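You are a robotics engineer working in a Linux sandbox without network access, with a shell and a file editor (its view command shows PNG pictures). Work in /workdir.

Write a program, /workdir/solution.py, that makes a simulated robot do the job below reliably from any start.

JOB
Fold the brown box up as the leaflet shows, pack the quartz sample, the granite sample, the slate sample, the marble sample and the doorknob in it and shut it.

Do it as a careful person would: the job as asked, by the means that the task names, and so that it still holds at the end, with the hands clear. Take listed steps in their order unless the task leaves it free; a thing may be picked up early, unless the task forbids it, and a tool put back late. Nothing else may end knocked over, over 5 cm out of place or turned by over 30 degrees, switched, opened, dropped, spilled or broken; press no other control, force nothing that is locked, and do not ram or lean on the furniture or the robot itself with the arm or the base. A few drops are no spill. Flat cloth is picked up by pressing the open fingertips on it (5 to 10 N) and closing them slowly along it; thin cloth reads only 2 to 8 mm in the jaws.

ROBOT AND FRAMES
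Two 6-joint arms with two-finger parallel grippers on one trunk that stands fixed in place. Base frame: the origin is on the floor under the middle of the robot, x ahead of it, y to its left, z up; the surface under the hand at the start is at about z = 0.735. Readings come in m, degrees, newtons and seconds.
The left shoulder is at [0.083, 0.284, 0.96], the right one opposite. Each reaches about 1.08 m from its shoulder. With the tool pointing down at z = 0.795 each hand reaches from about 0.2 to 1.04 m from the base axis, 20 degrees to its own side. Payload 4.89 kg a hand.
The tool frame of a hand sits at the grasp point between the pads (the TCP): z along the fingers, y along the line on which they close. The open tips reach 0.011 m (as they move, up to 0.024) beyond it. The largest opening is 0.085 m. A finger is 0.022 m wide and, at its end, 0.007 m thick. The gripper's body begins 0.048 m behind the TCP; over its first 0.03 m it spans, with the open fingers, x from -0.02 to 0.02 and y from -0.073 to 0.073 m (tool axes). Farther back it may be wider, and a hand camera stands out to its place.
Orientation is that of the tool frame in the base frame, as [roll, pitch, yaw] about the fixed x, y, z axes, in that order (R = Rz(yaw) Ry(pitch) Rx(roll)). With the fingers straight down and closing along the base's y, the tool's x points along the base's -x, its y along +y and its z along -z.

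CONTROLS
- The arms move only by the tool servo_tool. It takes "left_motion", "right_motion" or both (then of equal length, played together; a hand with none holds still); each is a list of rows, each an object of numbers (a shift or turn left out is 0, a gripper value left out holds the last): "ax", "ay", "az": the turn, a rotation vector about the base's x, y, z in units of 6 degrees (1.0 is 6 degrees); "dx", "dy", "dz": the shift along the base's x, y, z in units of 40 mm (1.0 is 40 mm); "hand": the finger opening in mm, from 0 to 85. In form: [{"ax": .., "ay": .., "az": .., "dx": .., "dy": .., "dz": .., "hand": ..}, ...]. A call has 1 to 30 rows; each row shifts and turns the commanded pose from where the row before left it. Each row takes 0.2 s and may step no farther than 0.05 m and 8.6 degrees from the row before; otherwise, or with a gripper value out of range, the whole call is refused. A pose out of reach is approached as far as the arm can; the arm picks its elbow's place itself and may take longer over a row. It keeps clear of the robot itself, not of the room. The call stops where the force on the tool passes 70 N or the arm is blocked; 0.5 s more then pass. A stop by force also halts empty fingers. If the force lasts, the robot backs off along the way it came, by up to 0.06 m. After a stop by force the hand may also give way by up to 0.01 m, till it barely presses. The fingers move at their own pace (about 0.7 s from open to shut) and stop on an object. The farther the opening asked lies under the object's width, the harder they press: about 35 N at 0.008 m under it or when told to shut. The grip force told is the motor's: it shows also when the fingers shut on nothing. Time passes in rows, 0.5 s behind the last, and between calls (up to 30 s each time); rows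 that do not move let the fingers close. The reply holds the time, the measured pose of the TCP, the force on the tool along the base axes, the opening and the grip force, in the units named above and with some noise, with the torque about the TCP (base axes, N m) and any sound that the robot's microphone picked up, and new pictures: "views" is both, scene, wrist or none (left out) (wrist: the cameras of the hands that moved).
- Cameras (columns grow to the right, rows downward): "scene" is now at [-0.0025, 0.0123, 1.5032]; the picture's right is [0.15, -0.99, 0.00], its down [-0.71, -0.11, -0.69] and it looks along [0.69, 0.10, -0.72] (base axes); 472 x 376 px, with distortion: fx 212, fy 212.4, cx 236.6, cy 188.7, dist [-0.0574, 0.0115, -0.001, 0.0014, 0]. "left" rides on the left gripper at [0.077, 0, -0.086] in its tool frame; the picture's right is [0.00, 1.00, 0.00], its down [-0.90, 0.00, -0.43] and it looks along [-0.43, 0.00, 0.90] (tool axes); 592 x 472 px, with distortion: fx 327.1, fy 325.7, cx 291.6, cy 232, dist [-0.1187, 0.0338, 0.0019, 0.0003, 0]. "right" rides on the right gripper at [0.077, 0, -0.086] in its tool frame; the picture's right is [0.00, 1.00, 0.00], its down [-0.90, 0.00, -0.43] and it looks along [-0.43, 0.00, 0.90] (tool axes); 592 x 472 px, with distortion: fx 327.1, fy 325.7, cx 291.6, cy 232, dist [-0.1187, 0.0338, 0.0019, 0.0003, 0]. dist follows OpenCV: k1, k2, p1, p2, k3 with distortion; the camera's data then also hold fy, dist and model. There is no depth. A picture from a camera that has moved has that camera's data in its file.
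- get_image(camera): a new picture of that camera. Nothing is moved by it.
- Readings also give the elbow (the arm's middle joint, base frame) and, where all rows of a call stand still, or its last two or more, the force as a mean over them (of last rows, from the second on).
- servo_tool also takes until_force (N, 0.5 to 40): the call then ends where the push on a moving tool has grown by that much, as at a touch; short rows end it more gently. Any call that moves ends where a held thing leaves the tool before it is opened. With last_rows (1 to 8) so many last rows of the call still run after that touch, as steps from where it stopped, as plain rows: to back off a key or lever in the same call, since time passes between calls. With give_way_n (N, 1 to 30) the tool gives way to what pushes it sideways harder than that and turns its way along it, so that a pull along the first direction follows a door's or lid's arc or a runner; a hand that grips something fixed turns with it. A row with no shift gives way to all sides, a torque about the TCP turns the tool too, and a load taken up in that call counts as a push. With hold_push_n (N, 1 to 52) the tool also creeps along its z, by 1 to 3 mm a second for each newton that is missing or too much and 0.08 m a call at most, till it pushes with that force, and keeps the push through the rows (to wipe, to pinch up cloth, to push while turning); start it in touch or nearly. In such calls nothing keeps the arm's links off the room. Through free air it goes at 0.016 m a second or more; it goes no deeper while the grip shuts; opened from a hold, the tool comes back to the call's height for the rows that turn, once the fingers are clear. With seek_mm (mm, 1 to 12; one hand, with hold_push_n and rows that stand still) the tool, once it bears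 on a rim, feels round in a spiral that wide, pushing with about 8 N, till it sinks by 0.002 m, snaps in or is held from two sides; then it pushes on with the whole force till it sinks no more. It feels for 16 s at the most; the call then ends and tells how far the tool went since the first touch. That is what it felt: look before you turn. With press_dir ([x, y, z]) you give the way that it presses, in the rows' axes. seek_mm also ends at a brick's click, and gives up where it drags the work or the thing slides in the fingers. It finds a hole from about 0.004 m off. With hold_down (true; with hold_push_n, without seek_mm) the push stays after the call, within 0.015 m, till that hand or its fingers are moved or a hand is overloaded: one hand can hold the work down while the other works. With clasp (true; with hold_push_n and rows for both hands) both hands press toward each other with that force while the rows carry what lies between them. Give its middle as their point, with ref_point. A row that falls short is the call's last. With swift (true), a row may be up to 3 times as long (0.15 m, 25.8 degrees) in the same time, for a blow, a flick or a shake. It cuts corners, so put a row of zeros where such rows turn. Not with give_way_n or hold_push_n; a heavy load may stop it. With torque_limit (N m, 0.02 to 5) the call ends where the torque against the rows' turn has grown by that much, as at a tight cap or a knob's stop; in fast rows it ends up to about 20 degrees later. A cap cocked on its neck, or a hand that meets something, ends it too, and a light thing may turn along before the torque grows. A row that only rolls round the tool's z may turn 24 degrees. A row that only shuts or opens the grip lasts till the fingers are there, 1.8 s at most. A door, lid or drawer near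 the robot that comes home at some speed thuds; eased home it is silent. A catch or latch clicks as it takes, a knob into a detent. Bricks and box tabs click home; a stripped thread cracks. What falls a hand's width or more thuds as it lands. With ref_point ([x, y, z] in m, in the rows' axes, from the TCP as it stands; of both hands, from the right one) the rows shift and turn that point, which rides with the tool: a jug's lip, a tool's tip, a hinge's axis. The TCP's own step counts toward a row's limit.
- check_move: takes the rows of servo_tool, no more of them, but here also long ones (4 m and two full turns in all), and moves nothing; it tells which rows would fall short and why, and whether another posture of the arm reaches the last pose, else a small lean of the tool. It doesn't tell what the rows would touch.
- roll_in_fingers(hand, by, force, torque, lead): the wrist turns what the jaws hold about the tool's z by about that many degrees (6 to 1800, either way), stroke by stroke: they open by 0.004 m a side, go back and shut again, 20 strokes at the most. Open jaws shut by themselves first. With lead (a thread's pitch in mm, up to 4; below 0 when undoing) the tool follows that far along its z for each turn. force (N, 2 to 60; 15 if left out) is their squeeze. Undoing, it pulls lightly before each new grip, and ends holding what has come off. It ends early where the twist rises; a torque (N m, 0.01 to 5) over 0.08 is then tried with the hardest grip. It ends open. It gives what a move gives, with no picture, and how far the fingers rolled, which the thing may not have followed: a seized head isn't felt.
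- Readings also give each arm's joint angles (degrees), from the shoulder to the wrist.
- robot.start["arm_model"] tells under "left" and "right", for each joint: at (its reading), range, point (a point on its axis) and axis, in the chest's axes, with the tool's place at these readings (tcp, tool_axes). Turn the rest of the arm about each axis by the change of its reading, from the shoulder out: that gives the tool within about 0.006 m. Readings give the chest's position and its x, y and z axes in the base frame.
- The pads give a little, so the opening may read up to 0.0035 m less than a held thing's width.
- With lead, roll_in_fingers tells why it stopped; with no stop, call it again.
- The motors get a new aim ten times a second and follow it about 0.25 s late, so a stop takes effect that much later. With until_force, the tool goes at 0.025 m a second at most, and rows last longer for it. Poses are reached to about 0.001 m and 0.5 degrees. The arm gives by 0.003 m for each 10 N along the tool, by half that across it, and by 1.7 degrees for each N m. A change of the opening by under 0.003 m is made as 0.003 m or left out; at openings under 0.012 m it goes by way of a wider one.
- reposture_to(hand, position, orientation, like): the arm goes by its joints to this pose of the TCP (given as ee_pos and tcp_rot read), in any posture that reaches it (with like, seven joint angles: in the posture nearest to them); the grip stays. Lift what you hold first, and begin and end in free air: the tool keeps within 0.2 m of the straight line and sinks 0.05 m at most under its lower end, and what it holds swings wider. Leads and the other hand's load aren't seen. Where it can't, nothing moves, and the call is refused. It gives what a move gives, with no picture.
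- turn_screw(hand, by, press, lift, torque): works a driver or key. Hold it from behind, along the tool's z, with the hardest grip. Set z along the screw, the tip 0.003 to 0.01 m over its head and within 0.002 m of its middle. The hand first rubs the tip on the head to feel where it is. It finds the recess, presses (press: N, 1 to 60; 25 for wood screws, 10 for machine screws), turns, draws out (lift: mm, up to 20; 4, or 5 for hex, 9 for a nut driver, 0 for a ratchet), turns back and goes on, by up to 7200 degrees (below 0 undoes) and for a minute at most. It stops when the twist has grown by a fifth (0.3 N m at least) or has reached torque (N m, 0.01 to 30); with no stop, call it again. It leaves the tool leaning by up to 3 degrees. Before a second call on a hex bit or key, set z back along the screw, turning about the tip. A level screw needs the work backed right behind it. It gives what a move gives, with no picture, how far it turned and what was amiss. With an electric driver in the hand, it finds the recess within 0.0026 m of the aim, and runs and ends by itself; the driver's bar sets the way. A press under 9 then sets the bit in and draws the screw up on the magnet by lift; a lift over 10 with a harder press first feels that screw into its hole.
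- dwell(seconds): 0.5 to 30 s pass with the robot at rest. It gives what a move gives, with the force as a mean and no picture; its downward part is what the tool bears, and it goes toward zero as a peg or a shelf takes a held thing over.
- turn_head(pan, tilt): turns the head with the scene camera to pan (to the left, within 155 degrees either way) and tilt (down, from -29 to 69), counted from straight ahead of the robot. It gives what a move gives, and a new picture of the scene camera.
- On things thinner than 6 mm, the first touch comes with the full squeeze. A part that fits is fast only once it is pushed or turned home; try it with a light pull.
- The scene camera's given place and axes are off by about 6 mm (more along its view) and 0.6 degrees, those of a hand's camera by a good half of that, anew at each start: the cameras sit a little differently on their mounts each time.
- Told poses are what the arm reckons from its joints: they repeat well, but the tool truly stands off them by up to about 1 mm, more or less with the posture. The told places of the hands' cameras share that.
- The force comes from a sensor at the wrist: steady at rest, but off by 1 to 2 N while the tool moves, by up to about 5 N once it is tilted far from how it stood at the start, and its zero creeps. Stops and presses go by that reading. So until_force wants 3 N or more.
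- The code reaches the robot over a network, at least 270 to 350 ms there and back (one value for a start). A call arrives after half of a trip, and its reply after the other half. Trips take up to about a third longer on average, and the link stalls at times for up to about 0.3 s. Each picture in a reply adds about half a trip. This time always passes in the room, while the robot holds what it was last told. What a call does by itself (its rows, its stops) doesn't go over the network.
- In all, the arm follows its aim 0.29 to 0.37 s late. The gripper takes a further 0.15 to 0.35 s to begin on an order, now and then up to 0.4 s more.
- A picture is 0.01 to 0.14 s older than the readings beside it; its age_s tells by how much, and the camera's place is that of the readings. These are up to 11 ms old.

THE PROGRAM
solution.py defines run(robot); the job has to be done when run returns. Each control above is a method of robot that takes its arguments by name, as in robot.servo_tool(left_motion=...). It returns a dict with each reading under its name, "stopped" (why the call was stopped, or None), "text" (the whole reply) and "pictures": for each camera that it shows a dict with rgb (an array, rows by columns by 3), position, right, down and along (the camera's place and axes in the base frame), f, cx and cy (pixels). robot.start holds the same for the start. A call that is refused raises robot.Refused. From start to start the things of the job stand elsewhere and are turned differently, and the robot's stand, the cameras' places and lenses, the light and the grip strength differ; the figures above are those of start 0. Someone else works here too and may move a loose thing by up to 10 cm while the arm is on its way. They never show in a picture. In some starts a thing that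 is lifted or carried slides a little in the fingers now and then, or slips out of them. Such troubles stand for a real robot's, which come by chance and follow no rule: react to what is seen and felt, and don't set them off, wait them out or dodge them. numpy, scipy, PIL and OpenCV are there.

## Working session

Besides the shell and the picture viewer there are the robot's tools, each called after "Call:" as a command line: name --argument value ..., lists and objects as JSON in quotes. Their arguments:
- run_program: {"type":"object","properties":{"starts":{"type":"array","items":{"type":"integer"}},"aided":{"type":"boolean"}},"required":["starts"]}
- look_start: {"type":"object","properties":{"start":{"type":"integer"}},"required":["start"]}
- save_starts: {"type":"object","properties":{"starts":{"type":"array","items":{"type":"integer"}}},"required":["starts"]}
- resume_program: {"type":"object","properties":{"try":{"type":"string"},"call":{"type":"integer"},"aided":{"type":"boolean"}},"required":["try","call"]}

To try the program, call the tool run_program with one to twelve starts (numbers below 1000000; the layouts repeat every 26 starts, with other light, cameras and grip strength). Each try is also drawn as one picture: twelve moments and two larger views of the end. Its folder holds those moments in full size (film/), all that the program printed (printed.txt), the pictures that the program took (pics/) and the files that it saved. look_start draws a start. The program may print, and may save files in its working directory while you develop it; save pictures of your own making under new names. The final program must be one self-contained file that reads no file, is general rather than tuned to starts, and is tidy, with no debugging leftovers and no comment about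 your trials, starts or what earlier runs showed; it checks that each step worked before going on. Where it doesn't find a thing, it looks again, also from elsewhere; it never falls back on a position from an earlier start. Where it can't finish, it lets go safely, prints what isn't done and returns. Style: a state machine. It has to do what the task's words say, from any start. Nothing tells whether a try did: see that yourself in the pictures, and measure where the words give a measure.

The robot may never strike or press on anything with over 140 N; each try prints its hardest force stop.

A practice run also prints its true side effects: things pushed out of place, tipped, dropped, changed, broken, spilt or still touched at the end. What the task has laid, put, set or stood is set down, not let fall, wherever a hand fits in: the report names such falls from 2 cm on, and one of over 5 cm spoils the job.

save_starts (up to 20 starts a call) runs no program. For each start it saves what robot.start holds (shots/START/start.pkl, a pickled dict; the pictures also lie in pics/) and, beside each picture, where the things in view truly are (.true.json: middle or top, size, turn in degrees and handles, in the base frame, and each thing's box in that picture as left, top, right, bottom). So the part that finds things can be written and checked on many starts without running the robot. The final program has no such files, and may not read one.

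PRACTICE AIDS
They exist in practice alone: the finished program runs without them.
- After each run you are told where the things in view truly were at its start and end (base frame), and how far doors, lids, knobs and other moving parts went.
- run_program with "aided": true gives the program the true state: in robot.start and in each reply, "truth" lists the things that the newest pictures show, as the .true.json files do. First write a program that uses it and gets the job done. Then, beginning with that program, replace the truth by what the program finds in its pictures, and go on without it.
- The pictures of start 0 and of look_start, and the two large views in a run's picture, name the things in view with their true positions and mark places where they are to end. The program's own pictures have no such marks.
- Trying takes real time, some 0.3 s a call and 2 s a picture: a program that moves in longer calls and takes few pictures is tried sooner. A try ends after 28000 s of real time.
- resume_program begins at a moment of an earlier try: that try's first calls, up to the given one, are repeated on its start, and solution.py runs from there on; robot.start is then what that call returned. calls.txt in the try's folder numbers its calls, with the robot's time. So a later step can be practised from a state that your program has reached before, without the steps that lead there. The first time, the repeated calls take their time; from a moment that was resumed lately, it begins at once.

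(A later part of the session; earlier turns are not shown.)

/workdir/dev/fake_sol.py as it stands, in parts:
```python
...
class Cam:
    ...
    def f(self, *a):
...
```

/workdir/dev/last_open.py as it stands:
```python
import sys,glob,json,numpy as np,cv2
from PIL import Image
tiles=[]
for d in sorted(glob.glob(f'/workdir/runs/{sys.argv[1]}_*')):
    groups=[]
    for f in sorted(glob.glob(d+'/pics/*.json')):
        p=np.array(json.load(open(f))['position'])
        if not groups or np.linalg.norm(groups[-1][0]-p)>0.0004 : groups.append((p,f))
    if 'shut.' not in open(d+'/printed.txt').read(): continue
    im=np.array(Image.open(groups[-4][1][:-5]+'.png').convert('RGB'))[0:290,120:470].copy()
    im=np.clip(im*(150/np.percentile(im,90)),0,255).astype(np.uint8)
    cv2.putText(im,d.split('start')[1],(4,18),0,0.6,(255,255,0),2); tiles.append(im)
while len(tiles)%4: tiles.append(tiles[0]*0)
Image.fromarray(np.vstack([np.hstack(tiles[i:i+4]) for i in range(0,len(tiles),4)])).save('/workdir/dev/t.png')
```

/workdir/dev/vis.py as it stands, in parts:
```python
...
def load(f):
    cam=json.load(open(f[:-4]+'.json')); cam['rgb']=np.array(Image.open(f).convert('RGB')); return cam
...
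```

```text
truly, at the start (base frame, m): brown box middle [0.855, 0.173, 0.736], turned 5.0 degrees; quartz sample middle [0.808, -0.163, 0.753], turned -84.0 degrees; brown box inside top [0.855, 0.175, 0.738], turned 5.0 degrees; granite sample middle [0.801, -0.096, 0.753], turned -84.0 degrees; slate sample middle [0.894, -0.154, 0.753], turned -84.0 degrees; marble sample middle [0.886, -0.086, 0.753], turned -84.0 degrees; doorknob middle [0.965, -0.111, 0.754], turned -84.0 degrees; brown box left back ear middle [0.745, 0.268, 0.736], turned to 0.0 degrees (shut 90.0, open 0.0); brown box left lid wing middle [0.745, 0.373, 0.736], turned to 0.0 degrees (shut 90.0, open 0.0); brown box left side middle [0.754, 0.163, 0.736], turned to -0.0 degrees (shut 90.0, open 0.0); brown box back wall middle [0.845, 0.278, 0.736], turned to -0.0 degrees (shut 90.0, open 0.0); brown box lid middle [0.835, 0.378, 0.736], turned to 0.0 degrees (shut 90.0, open 0.0); brown box left front ear middle [0.765, 0.056, 0.736], turned to -0.0 degrees (shut 90.0, open 0.0); brown box lid flap middle [0.826, 0.474, 0.736], turned to 0.0 degrees (shut 90.0, open 0.0); brown box right back ear middle [0.945, 0.287, 0.736], turned to 0.0 degrees (shut 90.0, open 0.0); brown box right lid wing middle [0.925, 0.39, 0.736], turned to 0.0 degrees (shut 90.0, open 0.0)
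truly, at the end (base frame, m): brown box middle [0.79, 0.067, 0.736], turned 0.0 degrees; brown box inside top [0.79, 0.069, 0.738], turned 0.0 degrees; slate sample middle [0.757, 0.082, 0.748], turned -91.0 degrees; marble sample middle [0.823, 0.081, 0.748], turned -91.0 degrees; doorknob middle [0.79, 0.12, 0.749], turned 6.0 degrees; brown box lid middle [0.79, 0.074, 0.784], turned to 93.2 degrees (shut 90.0, open 0.0); brown box wall top middle [0.79, -0.011, 0.785], turned to 84.2 degrees (shut 90.0, open 0.0); brown box lid flap middle [0.79, -0.003, 0.763], turned to 86.5 degrees (shut 90.0, open 0.0); brown box inner wall middle [0.79, -0.007, 0.761], turned to 94.9 degrees (shut 90.0, open 0.0); brown box front wall middle [0.79, -0.015, 0.761], turned to 89.4 degrees (shut 90.0, open 0.0); brown box right lid wing middle [0.86, 0.071, 0.765], turned to 96.5 degrees (shut 90.0, open 0.0); brown box right side middle [0.867, 0.067, 0.761], turned to 90.3 degrees (shut 90.0, open 0.0); brown box left front ear middle [0.742, -0.011, 0.761], turned to 89.6 degrees (shut 90.0, open 0.0); brown box left lid wing middle [0.721, 0.072, 0.765], turned to 98.3 degrees (shut 90.0, open 0.0); brown box left side middle [0.714, 0.068, 0.761], turned to 89.3 degrees (shut 90.0, open 0.0); brown box back wall middle [0.791, 0.15, 0.761], turned to 87.5 degrees (shut 90.0, open 0.0)
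truly, parts that move: brown box left back ear turns from 90 (shut) to 0 (open) degrees: 0 at the start, -49 to 172 on the way, 89.4 at the end; brown box left lid wing turns from 90 (shut) to 0 (open) degrees: 0 at the start, 0 to 172 on the way, 98.3 at the end; brown box left side turns from 90 (shut) to 0 (open) degrees: -0 at the start, -0 to 151.9 on the way, 89.3 at the end; brown box back wall turns from 90 (shut) to 0 (open) degrees: -0 at the start, -0.4 to 90.5 on the way, 87.5 at the end; brown box lid turns from 90 (shut) to 0 (open) degrees: 0 at the start, -1.2 to 93.2 on the way, 93.2 at the end; brown box left front ear turns from 90 (shut) to 0 (open) degrees: -0 at the start, -49.1 to 154.3 on the way, 89.6 at the end; brown box lid flap turns from 90 (shut) to 0 (open) degrees: 0 at the start, 0 to 121.1 on the way, 86.5 at the end; brown box right back ear turns from 90 (shut) to 0 (open) degrees: 0 at the start, -60.4 to 171.9 on the way, 90 at the end
The box is folded, packed and shut.

start 282: the program ran to its end; ended at 268 s after 106 calls; force stops 0; side effects: child tee was pushed out of place; picture: runs/055_start282/film.png
truly, at the start (base frame, m): brown box middle [0.815, 0.239, 0.738], turned -11.0 degrees; quartz sample middle [0.715, -0.111, 0.753], turned -84.0 degrees; brown box inside top [0.816, 0.241, 0.74], turned -11.0 degrees; granite sample middle [0.708, -0.044, 0.753], turned -84.0 degrees; slate sample middle [0.801, -0.102, 0.753], turned -84.0 degrees; marble sample middle [0.794, -0.034, 0.753], turned -84.0 degrees; doorknob middle [0.873, -0.06, 0.754], turned -84.0 degrees; brown box left front ear middle [0.696, 0.154, 0.737], turned to 0.6 degrees (shut 90.0, open 0.0); brown box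 left side middle [0.717, 0.259, 0.737], turned to 0.2 degrees (shut 90.0, open 0.0); blue swatch board middle [0.791, -0.069, 0.739], turned -84.0 degrees; brown box left back ear middle [0.737, 0.362, 0.739], turned to -0.0 degrees (shut 90.0, open 0.0); brown box front wall middle [0.795, 0.135, 0.737], turned to 0.4 degrees (shut 90.0, open 0.0); brown box wall top middle [0.789, 0.109, 0.737], turned to 0.1 degrees (shut 90.0, open 0.0); brown box inner wall middle [0.784, 0.082, 0.737], turned to 0.1 degrees (shut 90.0, open 0.0); brown box back wall middle [0.836, 0.343, 0.739], turned to -0.9 degrees (shut 90.0, open 0.0); sample box leaflet middle [1.02, -0.032, 0.877], turned -90.0 degrees
truly, at the end (base frame, m): brown box middle [0.828, 0.303, 0.737], turned 22.0 degrees; quartz sample middle [0.715, -0.111, 0.753], turned -84.0 degrees; brown box inside top [0.827, 0.305, 0.739], turned 22.0 degrees; granite sample middle [0.708, -0.044, 0.753], turned -84.0 degrees; slate sample middle [0.801, -0.102, 0.753], turned -84.0 degrees; marble sample middle [0.794, -0.034, 0.753], turned -84.0 degrees; doorknob middle [0.873, -0.06, 0.754], turned -84.0 degrees; blue swatch board middle [0.791, -0.069, 0.739], turned -84.0 degrees; brown box back wall middle [0.788, 0.401, 0.737], turned to 0.1 degrees (shut 90.0, open 0.0); brown box right back ear middle [0.881, 0.438, 0.739], turned to 1.6 degrees (shut 90.0, open 0.0); brown box right side middle [0.921, 0.341, 0.739], turned to 1.5 degrees (shut 90.0, open 0.0); brown box left back ear middle [0.695, 0.363, 0.737], turned to 0.7 degrees (shut 90.0, open 0.0); brown box left side middle [0.734, 0.266, 0.737], turned to 1.0 degrees (shut 90.0, open 0.0); brown box lid middle [0.75, 0.495, 0.737], turned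 to -0.1 degrees (shut 90.0, open 0.0); brown box front wall middle [0.867, 0.205, 0.737], turned to 0.5 degrees (shut 90.0, open 0.0); brown box right lid wing middle [0.833, 0.531, 0.738], turned to 0.2 degrees (shut 90.0, open 0.0)
truly, parts that move: brown box left front ear turns from 90 (shut) to 0 (open) degrees: 0.6 at the start, 0.5 to 0.7 on the way, 0.5 at the end; brown box left side turns from 90 (shut) to 0 (open) degrees: 0.2 at the start, 0.2 to 1.1 on the way, 1 at the end; brown box left back ear turns from 90 (shut) to 0 (open) degrees: -0 at the start, -0 to 0.8 on the way, 0.7 at the end; brown box front wall turns from 90 (shut) to 0 (open) degrees: 0.4 at the start, 0.4 to 0.8 on the way, 0.5 at the end; brown box wall top turns from 90 (shut) to 0 (open) degrees: 0.1 at the start, 0.1 to 0.1 on the way, 0.1 at the end; brown box inner wall turns from 90 (shut) to 0 (open) degrees: 0.1 at the start, 0 to 0.1 on the way, 0 at the end; brown box back wall turns from 90 (shut) to 0 (open) degrees: -0.9 at the start, -0.9 to 1.2 on the way, 0.1 at the end; brown box right front ear turns from 90 (shut) to 0 (open) degrees: -0.1 at the start, -0.2 to 0.1 on the way, 0.1 at the end
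Could not get the flat box free of the cloth: the cloth is stuck in the card, and would be dragged along.
Not done: get the flat box free of the cloth; slide the flat box to the edge of the table; measure the flat box closely; fold the far side up; fold the near side up; fold the front ears in; square the sides; raise the front wall; roll the inner wall in; lock the inner wall; slide the box over to the things; fold the back ears in; raise the back wall; lay the lid back; fold the wings in; fold the flap in; let go of the lid; pack the samples and the doorknob; swing the lid over; shut the lid; slide the box back from the edge.

start 283: the program ran to its end; ended at 704 s after 303 calls; force stops 0; side effects: none; picture: runs/055_start283/film.png
truly, at the start (base frame, m): brown box middle [0.797, 0.237, 0.736], turned 9.0 degrees; quartz sample middle [0.746, -0.109, 0.753], turned -83.0 degrees; brown box inside top [0.797, 0.239, 0.738], turned 9.0 degrees; granite sample middle [0.738, -0.041, 0.753], turned -83.0 degrees; slate sample middle [0.831, -0.098, 0.753], turned -83.0 degrees; marble sample middle [0.823, -0.031, 0.753], turned -83.0 degrees; doorknob middle [0.902, -0.056, 0.754], turned -83.0 degrees; brown box left side middle [0.698, 0.222, 0.736], turned to -0.0 degrees (shut 90.0, open 0.0); brown box left back ear middle [0.681, 0.326, 0.736], turned to 0.0 degrees (shut 90.0, open 0.0); brown box back wall middle [0.781, 0.342, 0.736], turned to -0.0 degrees (shut 90.0, open 0.0); brown box left front ear middle [0.714, 0.116, 0.736], turned to -0.0 degrees (shut 90.0, open 0.0); brown box left lid wing middle [0.675, 0.43, 0.736], turned to 0.0 degrees (shut 90.0, open 0.0); blue swatch board middle [0.821, -0.065,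 0.739], turned -83.0 degrees; brown box front wall middle [0.813, 0.133, 0.736], turned to -0.0 degrees (shut 90.0, open 0.0); brown box lid middle [0.765, 0.441, 0.736], turned to 0.0 degrees (shut 90.0, open 0.0); brown box wall top middle [0.818, 0.106, 0.736], turned to -0.0 degrees (shut 90.0, open 0.0)
truly, at the end (base frame, m): brown box middle [0.742, 0.119, 0.736], turned -2.0 degrees; brown box inside top [0.742, 0.12, 0.738], turned -2.0 degrees; slate sample middle [0.71, 0.134, 0.748], turned -92.0 degrees; marble sample middle [0.775, 0.132, 0.748], turned -92.0 degrees; doorknob middle [0.744, 0.172, 0.749], turned 6.0 degrees; brown box lid middle [0.742, 0.125, 0.784], turned to 91.9 degrees (shut 90.0, open 0.0); brown box wall top middle [0.74, 0.04, 0.785], turned to 79.8 degrees (shut 90.0, open 0.0); brown box lid flap middle [0.74, 0.048, 0.763], turned to 88.1 degrees (shut 90.0, open 0.0); brown box inner wall middle [0.74, 0.044, 0.762], turned to 99.2 degrees (shut 90.0, open 0.0); brown box right lid wing middle [0.811, 0.12, 0.765], turned to 98.2 degrees (shut 90.0, open 0.0); brown box front wall middle [0.74, 0.037, 0.761], turned to 89.5 degrees (shut 90.0, open 0.0); brown box right front ear middle [0.788, 0.039, 0.761], turned to 89.6 degrees (shut 90.0, open 0.0); brown box right side middle [0.819, 0.117, 0.761], turned to 89.2 degrees (shut 90.0, open 0.0); brown box left front ear middle [0.692, 0.042, 0.761], turned to 89.6 degrees (shut 90.0, open 0.0); brown box left lid wing middle [0.673, 0.124, 0.765], turned to 98.6 degrees (shut 90.0, open 0.0); brown box left side middle [0.665, 0.121, 0.761], turned to 89.4 degrees (shut 90.0, open 0.0)
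truly, parts that move: brown box left side turns from 90 (shut) to 0 (open) degrees: -0 at the start, -0 to 148.7 on the way, 89.4 at the end; brown box left back ear turns from 90 (shut) to 0 (open) degrees: 0 at the start, -36.4 to 172 on the way, 89.6 at the end; brown box back wall turns from 90 (shut) to 0 (open) degrees: -0 at the start, -0.1 to 90.6 on the way, 89.7 at the end; brown box left front ear turns from 90 (shut) to 0 (open) degrees: -0 at the start, -36.4 to 154.7 on the way, 89.6 at the end; brown box left lid wing turns from 90 (shut) to 0 (open) degrees: 0 at the start, 0 to 172 on the way, 98.6 at the end; brown box front wall turns from 90 (shut) to 0 (open) degrees: -0 at the start, -0 to 91.2 on the way, 89.5 at the end; brown box lid turns from 90 (shut) to 0 (open) degrees: 0 at the start, -1 to 91.9 on the way, 91.9 at the end; brown box wall top turns from 90 (shut) to 0 (open) degrees: -0 at the start, -0 to 82 on the way, 79.8 at the end
The box is folded, packed and shut.
```

```bash
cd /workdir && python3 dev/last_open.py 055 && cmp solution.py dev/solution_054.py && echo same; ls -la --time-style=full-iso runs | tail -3
```

```text
same
drwxr-xr-x   4 agent agent 4096 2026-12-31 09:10:00.925072721 +0000 055_start281
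drwxr-xr-x   4 agent agent 4096 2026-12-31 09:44:08.317170600 +0000 055_start282
drwxr-xr-x   4 agent agent 4096 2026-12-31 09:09:47.049072058 +0000 055_start283
```

View /workdir/dev/t.png

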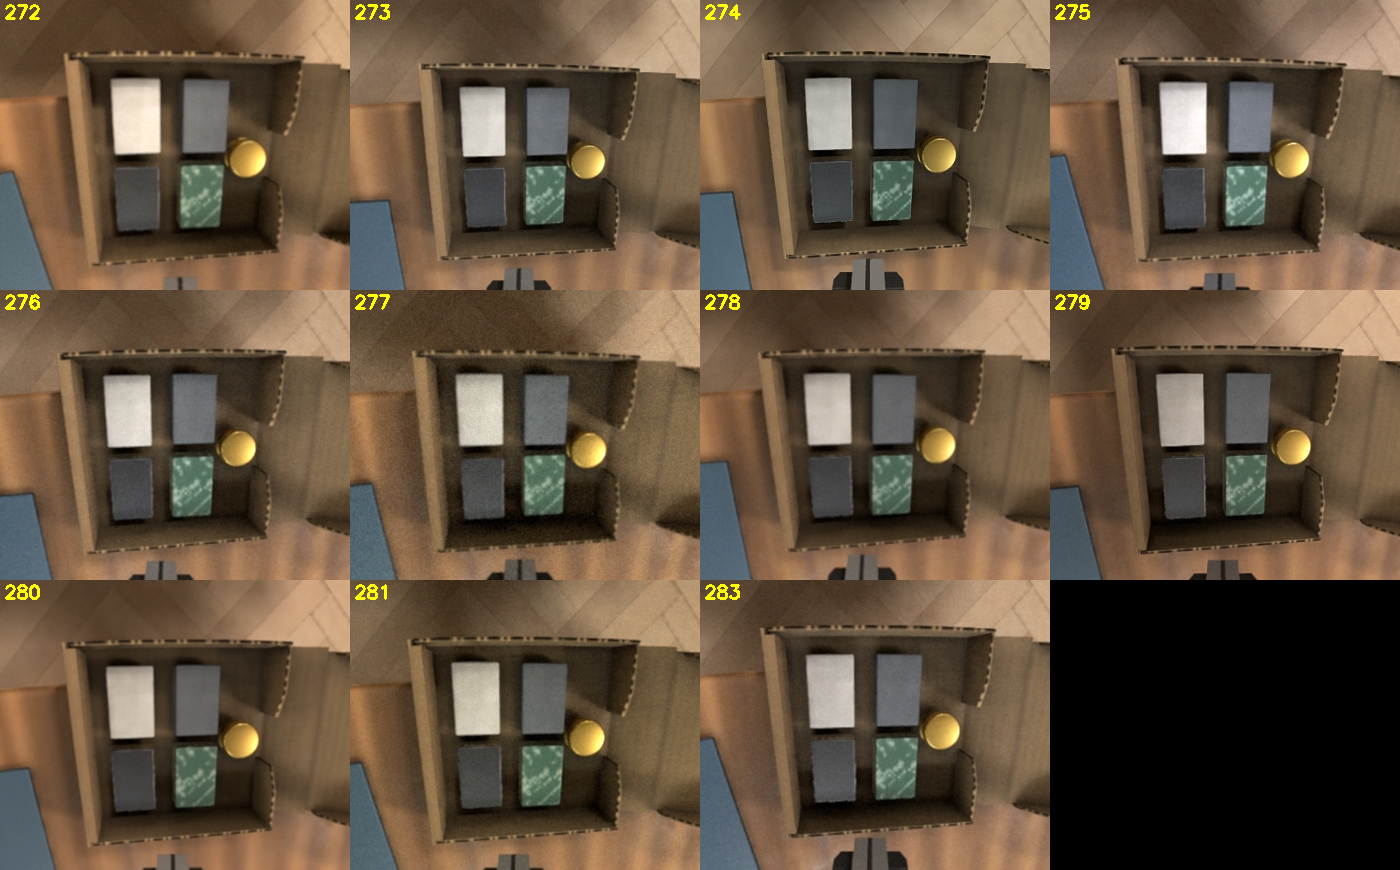

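View /workdir/runs/055_start282/film.png

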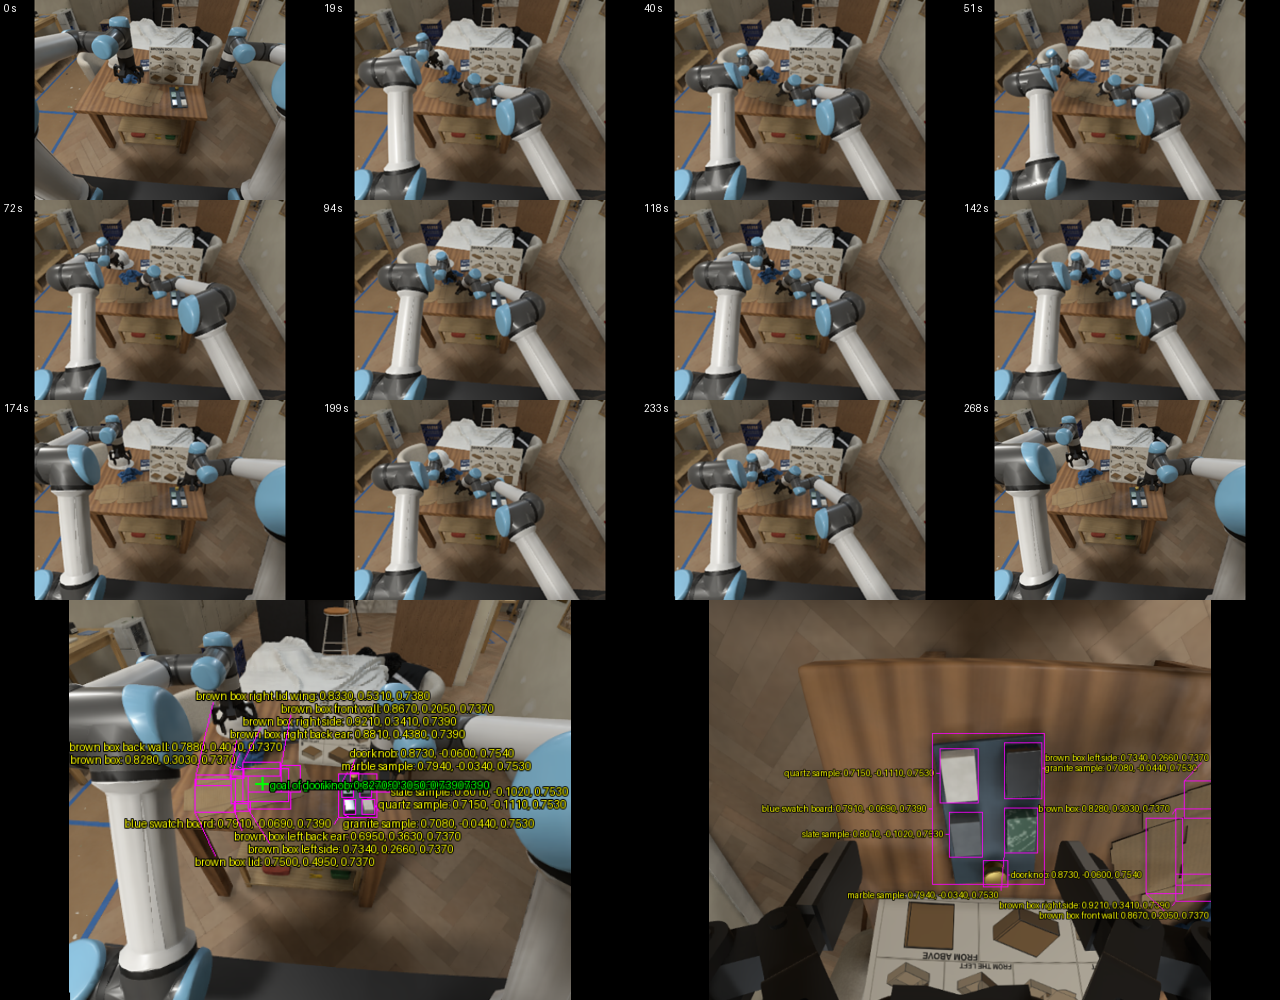

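```bash
cd /workdir && cat dev/rect.py; ls runs/055_start282/pics | grep png; ls runs/054_start270/pics | grep png; ls runs | sed -n '/^043/,$p' | tr '\n' ' '
```

```text
"""rectified top views (box frame) of rec('pic') pictures: rect.py RUN [n..]"""
import sys; sys.path.insert(0,'/workdir/dev')
from vtest import *
def rect(r,u0=20,u1=220,v0=60,v1=340,k=1.8,z=4):
    e=S.Eyes(); v=mkview(r['views'][0],e); F=S.Frame(*r['frame'])
    T=r['views'][0]['truth']
    if 'brown box lid' in T and 'brown box lid flap' in T:
        a,b=[1000*np.array(T[n]['pivot'][:2]) for n in ('brown box lid','brown box lid flap')]
        yaw=np.degrees(np.arctan2(*(b-a)[::-1]))-90; c=a-S.turned(S.Z,yaw)[:2,:2]@[0,129.7]; F=S.Frame(*c,yaw)
    U,V=np.meshgrid(np.arange(u0,u1,1/k),np.arange(v1,v0,-1/k))
    P=v.project(F.to_base(np.c_[U.ravel(),V.ravel(),np.full(U.size,z)])).reshape(*U.shape,2).astype(np.float32)
    im=cv2.remap((255*(v.rgb/255.)**.8).astype(np.uint8),P[...,0],P[...,1],cv2.INTER_CUBIC)
    for n,p in S.PANELS.items():
        cv2.polylines(im,[np.array([((a-u0)*k,(v1-b)*k) for a,b in p.outline]).astype(np.int32)],True,(255,255,255),1)
    return label(im,f"{r['run'][:3]}/{r['run'][9:]}:{r['n']}")
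if __name__=='__main__':
    runs=[a for a in sys.argv[1:] if 'start' in a]; ns=[int(a) for a in sys.argv[1:] if 'start' not in a]
    ims=[rect(r) for run in runs for r in records(run) if r['kind']=='pic' and (not ns or r['n'] in ns)]
    montage(ims,4)
000_left.png
000_right.png
000_scene.png
001_left.png
003_right.png
008_left.png
048_left.png
072_left.png
093_left.png
112_left.png
134_left.png
000_left.png
000_right.png
000_scene.png
001_left.png
003_right.png
007_left.png
032_left.png
053_left.png
062_left.png
081_left.png
106_left.png
043_start22 043_start24 045_start17 045_start22 045_start24 045_start48 045_start50 045_start76 046_start10 046_start17 046_start22 046_start24 046_start5 046_start6 047_start20 047_start23 047_start25 047_start36 047_start48 047_start50 047_start74 047_start76 049_start100 049_start102 049_start114 049_start126 049_start128 049_start152 049_start62 049_start88 051_start140 051_start154 051_start166 051_start178 051_start180 051_start192 051_start204 051_start230 052_start102 052_start128 052_start140 052_start154 052_start166 052_start178 052_start180 052_start192 052_start204 052_start230 053_start128 053_start166 053_start192 053_start204 053_start230 053_start31 053_start32 053_start43 054_start260 054_start261 054_start262 054_start263 054_start264 054_start265 054_start266 054_start267 054_start268 054_start269 054_start270 054_start271 055_start272 055_start273 055_start274 055_start275 055_start276 055_start277 055_start278 055_start279 055_start280 055_start281 055_start282 055_start283 
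```

```bash
cd /workdir && cat > dev/r5.py <<'EOF'
"""rectified views (base frame) of a final-build try's left pictures: r5.py RUN:n,n .. x0 x1 y0 y1"""
import sys,json,numpy as np,cv2
from PIL import Image
def rect(f,x0,x1,y0,y1,k=2.2,z=739):
    j=json.load(open(f[:-4]+'.json')); im=np.array(Image.open(f).convert('RGB'))
    Xg,Yg=np.meshgrid(np.arange(x0,x1,1/k),np.arange(y1,y0,-1/k))
    P=np.c_[Xg.ravel(),Yg.ravel(),np.full(Xg.size,z)]-1000*np.array(j['position'])
    L=P@np.transpose([j['right'],j['down'],j['along']])
    K=np.array([[j['f'],0,j['cx']],[0,j['fy'],j['cy']],[0,0,1.]])
    p=cv2.projectPoints(L,np.zeros(3),np.zeros(3),K,np.array(j['dist']))[0].reshape(*Xg.shape,2).astype(np.float32)
    o=cv2.remap((255*(im/255.)**.75).astype(np.uint8),p[...,0],p[...,1],cv2.INTER_CUBIC)
    cv2.putText(o,f.split('start')[1].replace('/pics/',':')[:-9],(4,18),0,.6,(255,255,0),2); return o
a=[x for x in sys.argv[1:] if ':' in x]; b=[float(x) for x in sys.argv[1:] if ':' not in x]
t=[rect(f'/workdir/runs/{r.split(":")[0]}/pics/{int(n):03d}_left.png',*b) for r in a for n in r.split(':')[1].split(',')]
while len(t)%3: t.append(t[0]*0)
Image.fromarray(np.vstack([np.hstack(t[i:i+3]) for i in range(0,len(t),3)])).save('/workdir/dev/t.png')
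EOF
python3 dev/r5.py 054_start270:7,32,106 055_start282:8,48,134 860 1090 230 520; cat dev/toy.py | head -120
```

```text
cat: dev/toy.py: No such file or directory
```

View /workdir/dev/t.png

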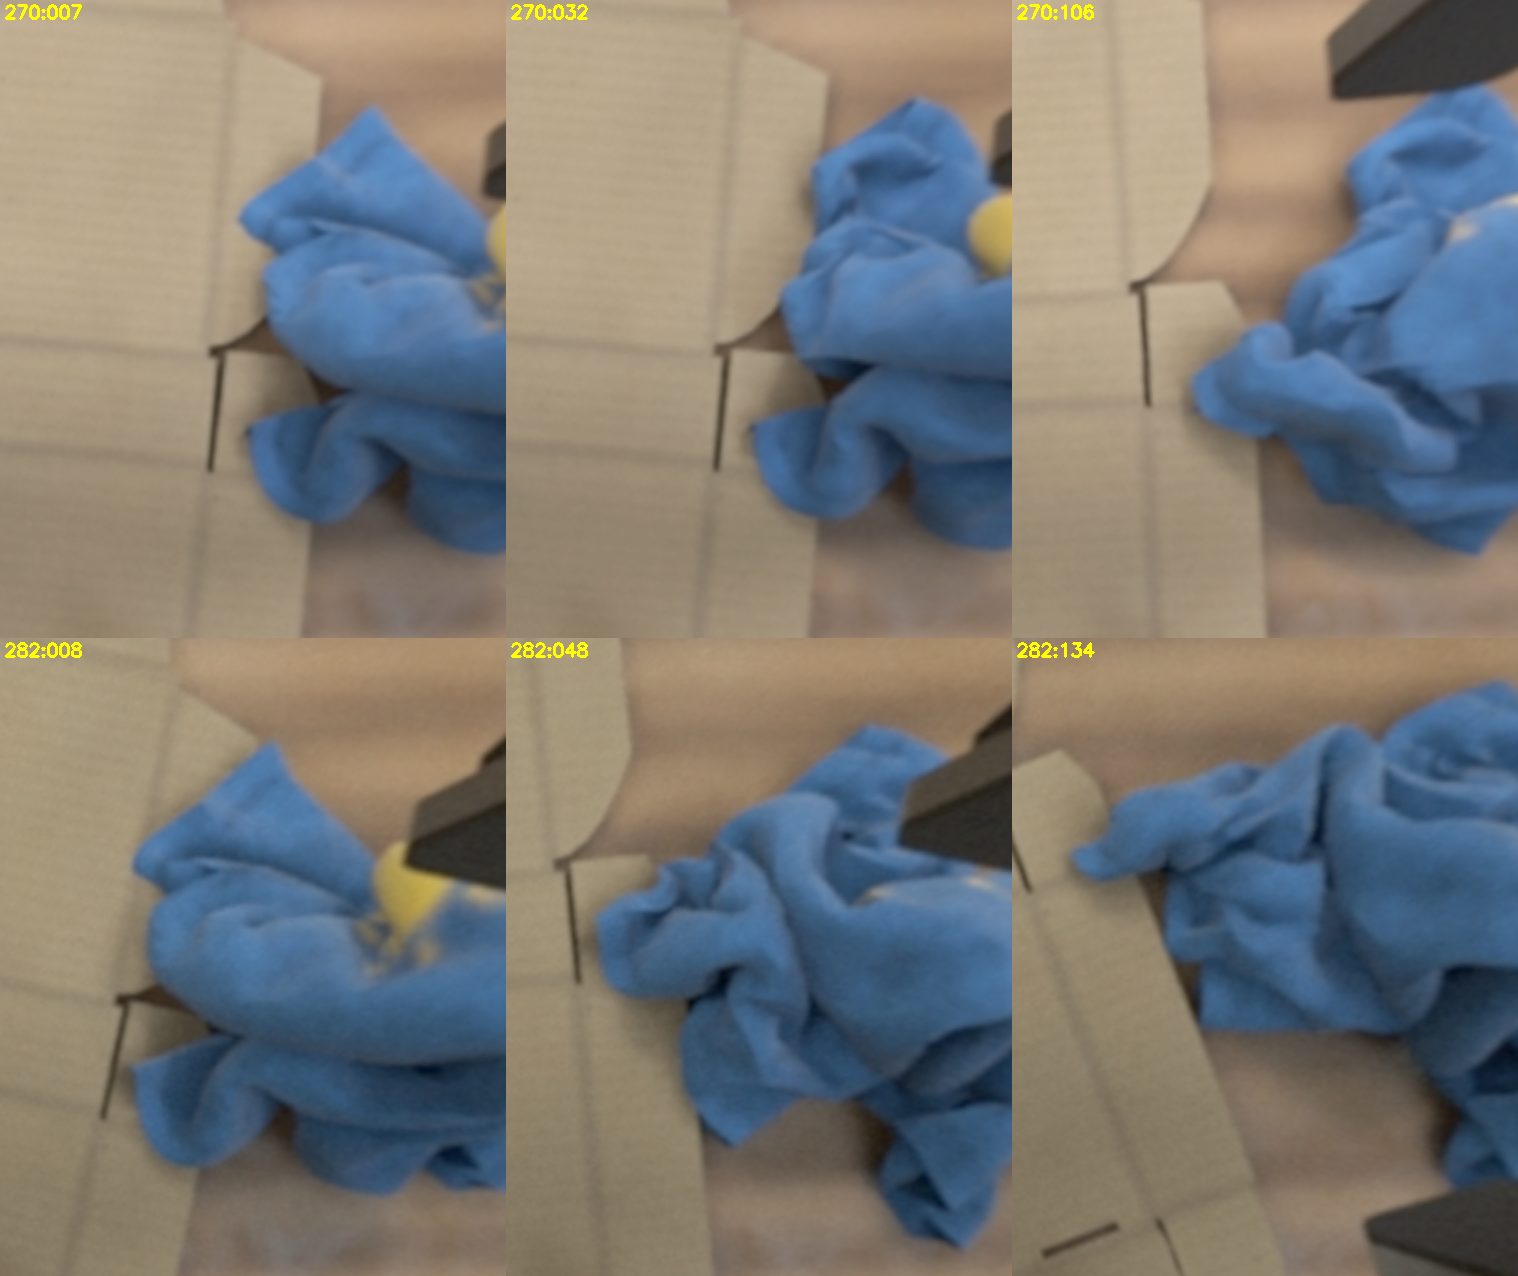

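```bash
cd /workdir && for f in x5 x6 x7; do echo "#### $f"; cat dev/$f.py; done; cat dev/c4.py; ls dev/*.py
```

```text
#### x5
def tee():
    return [(1000 * np.array(v['centre'])).round() for k, v in D.new.items() if 'shirt' in k]
KEY = {0.2237: 'zig', 0.3817: 'seam', 0.2232: 'hem', 0.3029: 'zig', 0.2248: 'seam', 0.2302: 'hem', 0.1408: 'back', 0.2555: 'along'}
def survey(self):
    D.state = 'survey'
    for spot in (None, (700, 220), (620, 120)):
        view = self.view('left', spot and self.over_table(*spot, 330, lean=3))
        if self.eyes.find_blank(view) and self.eyes.find_edge(view): break
    self.hands.frame = self.eyes.frame; self.goal_y = self.eyes.frame.y
    return 'place_blank'
Job.survey = survey
def free_blank(self):
    D.state = 'free_blank'; hands = self.hands
    plan = KEY[round(hands.robot.start['left_ee_pos'][1], 4)]; tr('PLAN', plan)
    def snap(h): rec('pic', [self.view(h)], frame=tuple(hands.frame))
    def overview():
        v = self.view('left', OVER_BLANK)
        if self.eyes.find_blank(v): hands.frame = self.eyes.frame
        return self.eyes.cloth_on_blank(v)
    def draw(handle, opening, corners, back, most=15):
        above = at_cloth(hands, handle, opening)
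        hands.go('left', at_height(above, 110))
        self.hold('right', Pose(vec(-25, -8, 9), leaning(back=36, yaw=65)), newtons=45)
        hands.go('left', at_height(above, 50), rest=2); unloaded = hands.force('left')
        hands.go('left', at_height(above, 3), touch=5); hands.gather('left')
        tip, force = hands.pose('left').tip, 0
        for corner in corners:
            first = True
            while (way := np.linalg.norm(corner - tip)) > 1:
                tip = tip + (corner - tip) * min(1, (18 if force < 0.35 * most else 9) / way)
                hands.go('left', at_cloth(hands, tip), step=6, rest=1)
                last, force = force, np.linalg.norm(hands.force('left') - unloaded)
                if force > most and force > last - 1: break
            snap('right')
        hands.go('left', at_cloth(hands, back), step=10); hands.grip('left', 60)
        hands.go('left', at_height(hands.pose('left'), 110), step=20)
        self.let_go()
    snags = {s.end: s for s in self.snags}
    with self.attempt():
        if plan in ('zig', 'seam', 'hem'):
            h = snags[-1].handle; u = h[0]
            if plan == 'zig': draw(vec(u + 8, h[1], 0), 62, [vec(u + 8, 88, 55), vec(u + 15, 55, 62), vec(u + 25, 125, 65), vec(u + 35, 55, 62), vec(u + 50, 120, 62), vec(u + 75, 90, 60)], vec(u + 35, 90, 20))
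            if plan == 'seam': draw(vec(u + 8, 112, 0), 44, [vec(u + 20, 140, 45), vec(u + 45, 160, 55), vec(u + 75, 120, 55)], vec(u + 35, 110, 20))
            if plan == 'hem': draw(vec(u + 8, 68, 0), 44, [vec(u + 15, 48, 45), vec(u + 32, 42, 62), vec(u + 50, 100, 62), vec(u + 75, 100, 60)], vec(u + 35, 75, 20))
            snags = {s.end: s for s in overview()}
        s = snags[1]; t = s.tip
        if plan in ('along', 'seam'): draw(s.handle, 62, [vec(t[0] + 10, t[1] + 45, 55), vec(t[0] + 10, t[1] + 60, 75), vec(t[0] + 70, t[1] + 45, 65), vec(t[0] + 110, t[1] + 25, 45)], s.handle + vec(s.depth, 5, 20))
        else: draw(s.handle, 62, [vec(t[0] + 10, t[1] + 5, 55), vec(t[0] - 10, t[1] + 5, 75), vec(t[0] + 50, t[1] + 10, 75), vec(t[0] + 110, t[1] + 15, 45)], s.handle + vec(s.depth, 5, 20))
    overview()
    with self.attempt(): self.drag_box(-105, Frame(*hands.frame.to_base(-30 * X)[:2], hands.frame.yaw))
    overview()
    raise Stop
Job.free_blank = free_blank
#### x6
KEY = {0.204: 'a', 0.2925: 'b', 0.1821: 'c', 0.3631: 'a', 0.3112: 'b', 0.2666: 'c', 0.2303: 'd', 0.3071: 'e'}
def survey(self):
    D.state = 'survey'
    for spot in (None, (700, 220), (620, 120)):
        view = self.view('left', spot and self.over_table(*spot, 330, lean=3))
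        if self.eyes.find_blank(view) and self.eyes.find_edge(view): break
    self.hands.frame = self.eyes.frame; self.goal_y = self.eyes.frame.y
    return 'place_blank'
Job.survey = survey
def at_cloth(hands, tip, opening=0):
    return Pose(tip, leaning(back=np.interp(hands.frame.to_base(tip)[0], (960, 1110), (16, 38)), yaw=np.interp(tip[1], (20, 80), (-30, -10))), opening)
def free_blank(self):
    D.state = 'free_blank'; hands = self.hands
    plan = KEY[round(hands.robot.start['left_ee_pos'][1], 4)]; tr('PLAN', plan)
    def overview():
        v = self.view('left', OVER_BLANK)
        if self.eyes.find_blank(v): hands.frame = self.eyes.frame
        return self.eyes.cloth_on_blank(v)
    def draw(handle, opening, corners, back, most=20, hold=(-15, -20), w=0):
        above = at_cloth(hands, handle, opening)
        hands.go('left', at_height(above, 70))
        self.hold('right', Pose(vec(*hold, 9), leaning(back=36, yaw=65), w), newtons=50)
        hands.go('left', at_height(above, 35), rest=2); unloaded = hands.force('left')
        hands.go('left', at_height(above, 3), touch=5); hands.gather('left')
        tip, force = hands.pose('left').tip, 0
        for corner in corners:
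            while (way := np.linalg.norm(corner - tip)) > 1:
                tip = tip + (corner - tip) * min(1, (18 if force < 0.35 * most else 9) / way)
                hands.go('left', at_cloth(hands, tip), step=6, rest=1)
                last, force = force, np.linalg.norm(hands.force('left') - unloaded)
                if force > most and force > last - 1: break
        hands.go('left', at_cloth(hands, back), step=12); hands.grip('left', 60)
        hands.go('left', at_height(hands.pose('left'), 110), step=25)
        self.let_go()
    snags = {s.end: s for s in self.snags}
    with self.attempt():
        if plan in 'abc':
            h = snags[-1].handle + vec(8, 0, 0); u = h[0]
            if plan == 'a': draw(h, 62, [vec(u + 4, 40, 13), vec(u + 17, 5, 13), vec(u + 60, 15, 15)], vec(u + 40, 70, 20))
            if plan == 'b': draw(h, 62, [vec(u - 22, 45, 15), vec(u - 15, 5, 15), vec(u + 25, 0, 13), vec(u + 60, 15, 15)], vec(u + 40, 70, 20))
            if plan == 'c': draw(h - vec(6, 8, 0), 50, [vec(u + 20, 45, 11), vec(u + 55, 10, 11)], vec(u + 40, 70, 20))
        else:
            s = snags[1]
            if plan == 'd': draw(s.handle, 62, [vec(62, 285, 14), vec(64, 335, 14), vec(100, 350, 14), vec(150, 335, 14)], s.handle + vec(s.depth, 5, 20), most=25, hold=(-25, 20), w=85)
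            if plan == 'e': draw(vec(92, 250, 0), 56, [vec(92 + 51, 250 + 115, 16)], s.handle + vec(s.depth, 5, 20), most=30, hold=(-25, 20), w=85)
    overview()
    with self.attempt(): self.drag_box(-105, Frame(*hands.frame.to_base(-30 * X)[:2], hands.frame.yaw))
    overview()
    raise Stop
Job.free_blank = free_blank
#### x7
KEY = {0.204: 'a', 0.2925: 'b', 0.1821: 'c', 0.3631: 'a', 0.3112: 'b', 0.2666: 'c', 0.2303: 'd', 0.3071: 'e', 0.1408: 'f', 0.2555: 'g'}
def survey(self):
    D.state = 'survey'
    for spot in (None, (700, 220), (620, 120)):
        view = self.view('left', spot and self.over_table(*spot, 330, lean=3))
        if self.eyes.find_blank(view) and self.eyes.find_edge(view): break
    self.hands.frame = self.eyes.frame; self.goal_y = self.eyes.frame.y
    return 'place_blank'
Job.survey = survey
def free_blank(self):
    D.state = 'free_blank'; hands = self.hands
    plan = KEY[round(hands.robot.start['left_ee_pos'][1], 4)]; tr('PLAN', plan)
    def overview():
        v = self.view('left', OVER_BLANK)
        if self.eyes.find_blank(v): hands.frame = self.eyes.frame
        return {s.end: s for s in self.eyes.cloth_on_blank(v)}
    def way_to(spot): return hands.frame.to_base(spot)[:2] - (60, -420)
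    def draw(spot, handle, corners, back, most=26):
        above = at_cloth(hands, handle, 62)
        hands.go('left', at_height(above, 60))
        w = way_to(spot); pin = Pose(spot, leaning(right=52, yaw=np.degrees(np.arctan2(w[1], w[0])) - hands.frame.yaw - 90))
        hands.go('right', shifted(pin, u=-60, v=-60, z=90), at_height(pin, 40), pin); hands.hold_down('right', 45); self.holder = 'right'
        hands.go('left', at_height(above, 35), rest=2); unloaded = hands.force('left')
        hands.go('left', at_height(above, 3), touch=5); hands.gather('left')
        tip, force = hands.pose('left').tip, 0
        for corner in corners:
            while (way := np.linalg.norm(corner - tip)) > 1:
                tip = tip + (corner - tip) * min(1, (18 if force < 0.35 * most else 9) / way)
                hands.go('left', at_cloth(hands, tip), step=6, rest=1)
                last, force = force, np.linalg.norm(hands.force('left') - unloaded)
                if force > most and force > last - 1: break
            rec('pic', [self.view('right')], frame=tuple(hands.frame))
        hands.go('left', at_cloth(hands, back), step=12); hands.grip('left', 60)
        hands.go('left', at_height(hands.pose('left'), 110), step=25)
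        self.holder = None; hands.settle('right', at_height(pin, 35), shifted(pin, u=-80, v=-120, z=90))
    spot = vec(97, 12, 9) if plan in 'abc' else vec(10, 190, 9)
    w = way_to(spot); short = np.linalg.norm(w) - 1078; tr('SHORT', short)
    snags = {s.end: s for s in self.snags}
    with self.attempt():
        if short > 6:
            self.drag_box(-105, Frame(*(np.array(hands.frame[:2]) - w * short / np.linalg.norm(w)), hands.frame.yaw))
            snags = overview()
        if plan in 'abc':
            s = snags[-1]; h = s.handle + vec(8, 0, 0); u = s.tip[0]; back = vec(u + 70, 90, 20)
            if plan == 'a': draw(spot, h, [vec(u + 18, 84, 45), vec(u + 18, 84, 115), vec(u + 85, 88, 70)], back)
            if plan == 'b': draw(spot, h, [vec(u + 42, 88, 55), vec(u + 70, 88, 100), vec(u + 100, 88, 60)], back)
            if plan == 'c': draw(spot, h, [vec(u - 10, 88, 50), vec(u - 25, 92, 110), vec(u + 40, 92, 100), vec(u + 90, 90, 60)], back)
        else:
            s = snags[1]; u, v = s.tip[:2]; back = s.handle + vec(s.depth, 5, 20)
            if plan == 'd': draw(spot, s.handle, [vec(u + 18, v + 20, 50), vec(u + 18, v + 15, 135), vec(u + 110, v + 30, 70)], back)
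            if plan == 'e': draw(spot, s.handle, [vec(u + 10, v + 60, 50), vec(u + 10, v + 100, 100), vec(u + 100, v + 70, 60)], back)
            if plan == 'f': draw(spot, s.handle, [vec(u + 45, v + 20, 55), vec(u + 80, v + 20, 115), vec(u + 120, v + 30, 60)], back)
            if plan == 'g': draw(spot, s.handle, [vec(u - 10, v + 30, 55), vec(u - 25, v + 35, 130), vec(u + 50, v + 30, 110), vec(u + 110, v + 30, 60)], back)
    overview()
    with self.attempt(): self.drag_box(-105, Frame(*hands.frame.to_base(-20 * X)[:2], hands.frame.yaw))
    overview()
    raise Stop
Job.free_blank = free_blank
import sys; sys.path.insert(0,'/workdir/dev')
from rect import *
ims=[]
for spec in sys.argv[1:]:
    run,idx=spec.split(':')
    rs=[r for r in records(run) if r['kind']=='cloth_on_blank']
    for i in map(int,idx.split(',')):
        if i>=len(rs): continue
        r=rs[i]
        e=S.Eyes(); e.mounts=r['pre']['mounts']; v=mkview(r['views'][0],e); e.frame=S.Frame(*r['frame'])
        k=2.6; U,V=np.meshgrid(np.arange(50,200,1/k),np.arange(300,30,-1/k))
        P=v.project(e.frame.to_base(np.c_[U.ravel(),V.ravel(),np.full(U.size,3)])).reshape(*U.shape,2).astype(np.float32)
        im=cv2.remap((255*np.clip(v.rgb/255.*1.3,0,1)**.75).astype(np.uint8),P[...,0],P[...,1],cv2.INTER_CUBIC); px=lambda a,b:(int((a-50)*k),int((300-b)*k))
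        for p in S.PANELS.values(): cv2.polylines(im,[np.array([px(*q) for q in p.outline])],True,(255,255,255),1)
        ims.append(label(im,f"{run}:{r['n']}"))
montage(ims,4)
dev/build.py
dev/c1.py
dev/c2.py
dev/c3.py
dev/c4.py
dev/c5.py
dev/cl.py
dev/clear.py
dev/colours.py
dev/e1.py
dev/ed.py
dev/etest.py
dev/fake.py
dev/fake_sol.py
dev/geo.py
dev/kin.py
dev/last_open.py
dev/lib.py
dev/lib0.py
dev/lib_exp_final.py
dev/logs.py
dev/mem.py
dev/pics.py
dev/q.py
dev/q2.py
dev/r5.py
dev/rect.py
dev/replay.py
dev/shim.py
dev/solution_054.py
dev/summ.py
dev/t2.py
dev/t3.py
dev/t4.py
dev/t5.py
dev/t6.py
dev/ttest.py
dev/vis.py
dev/vtest.py
dev/x1.py
dev/x2.py
dev/x3.py
dev/x4.py
dev/x5.py
dev/x6.py
dev/x7.py
dev/x8.py
```

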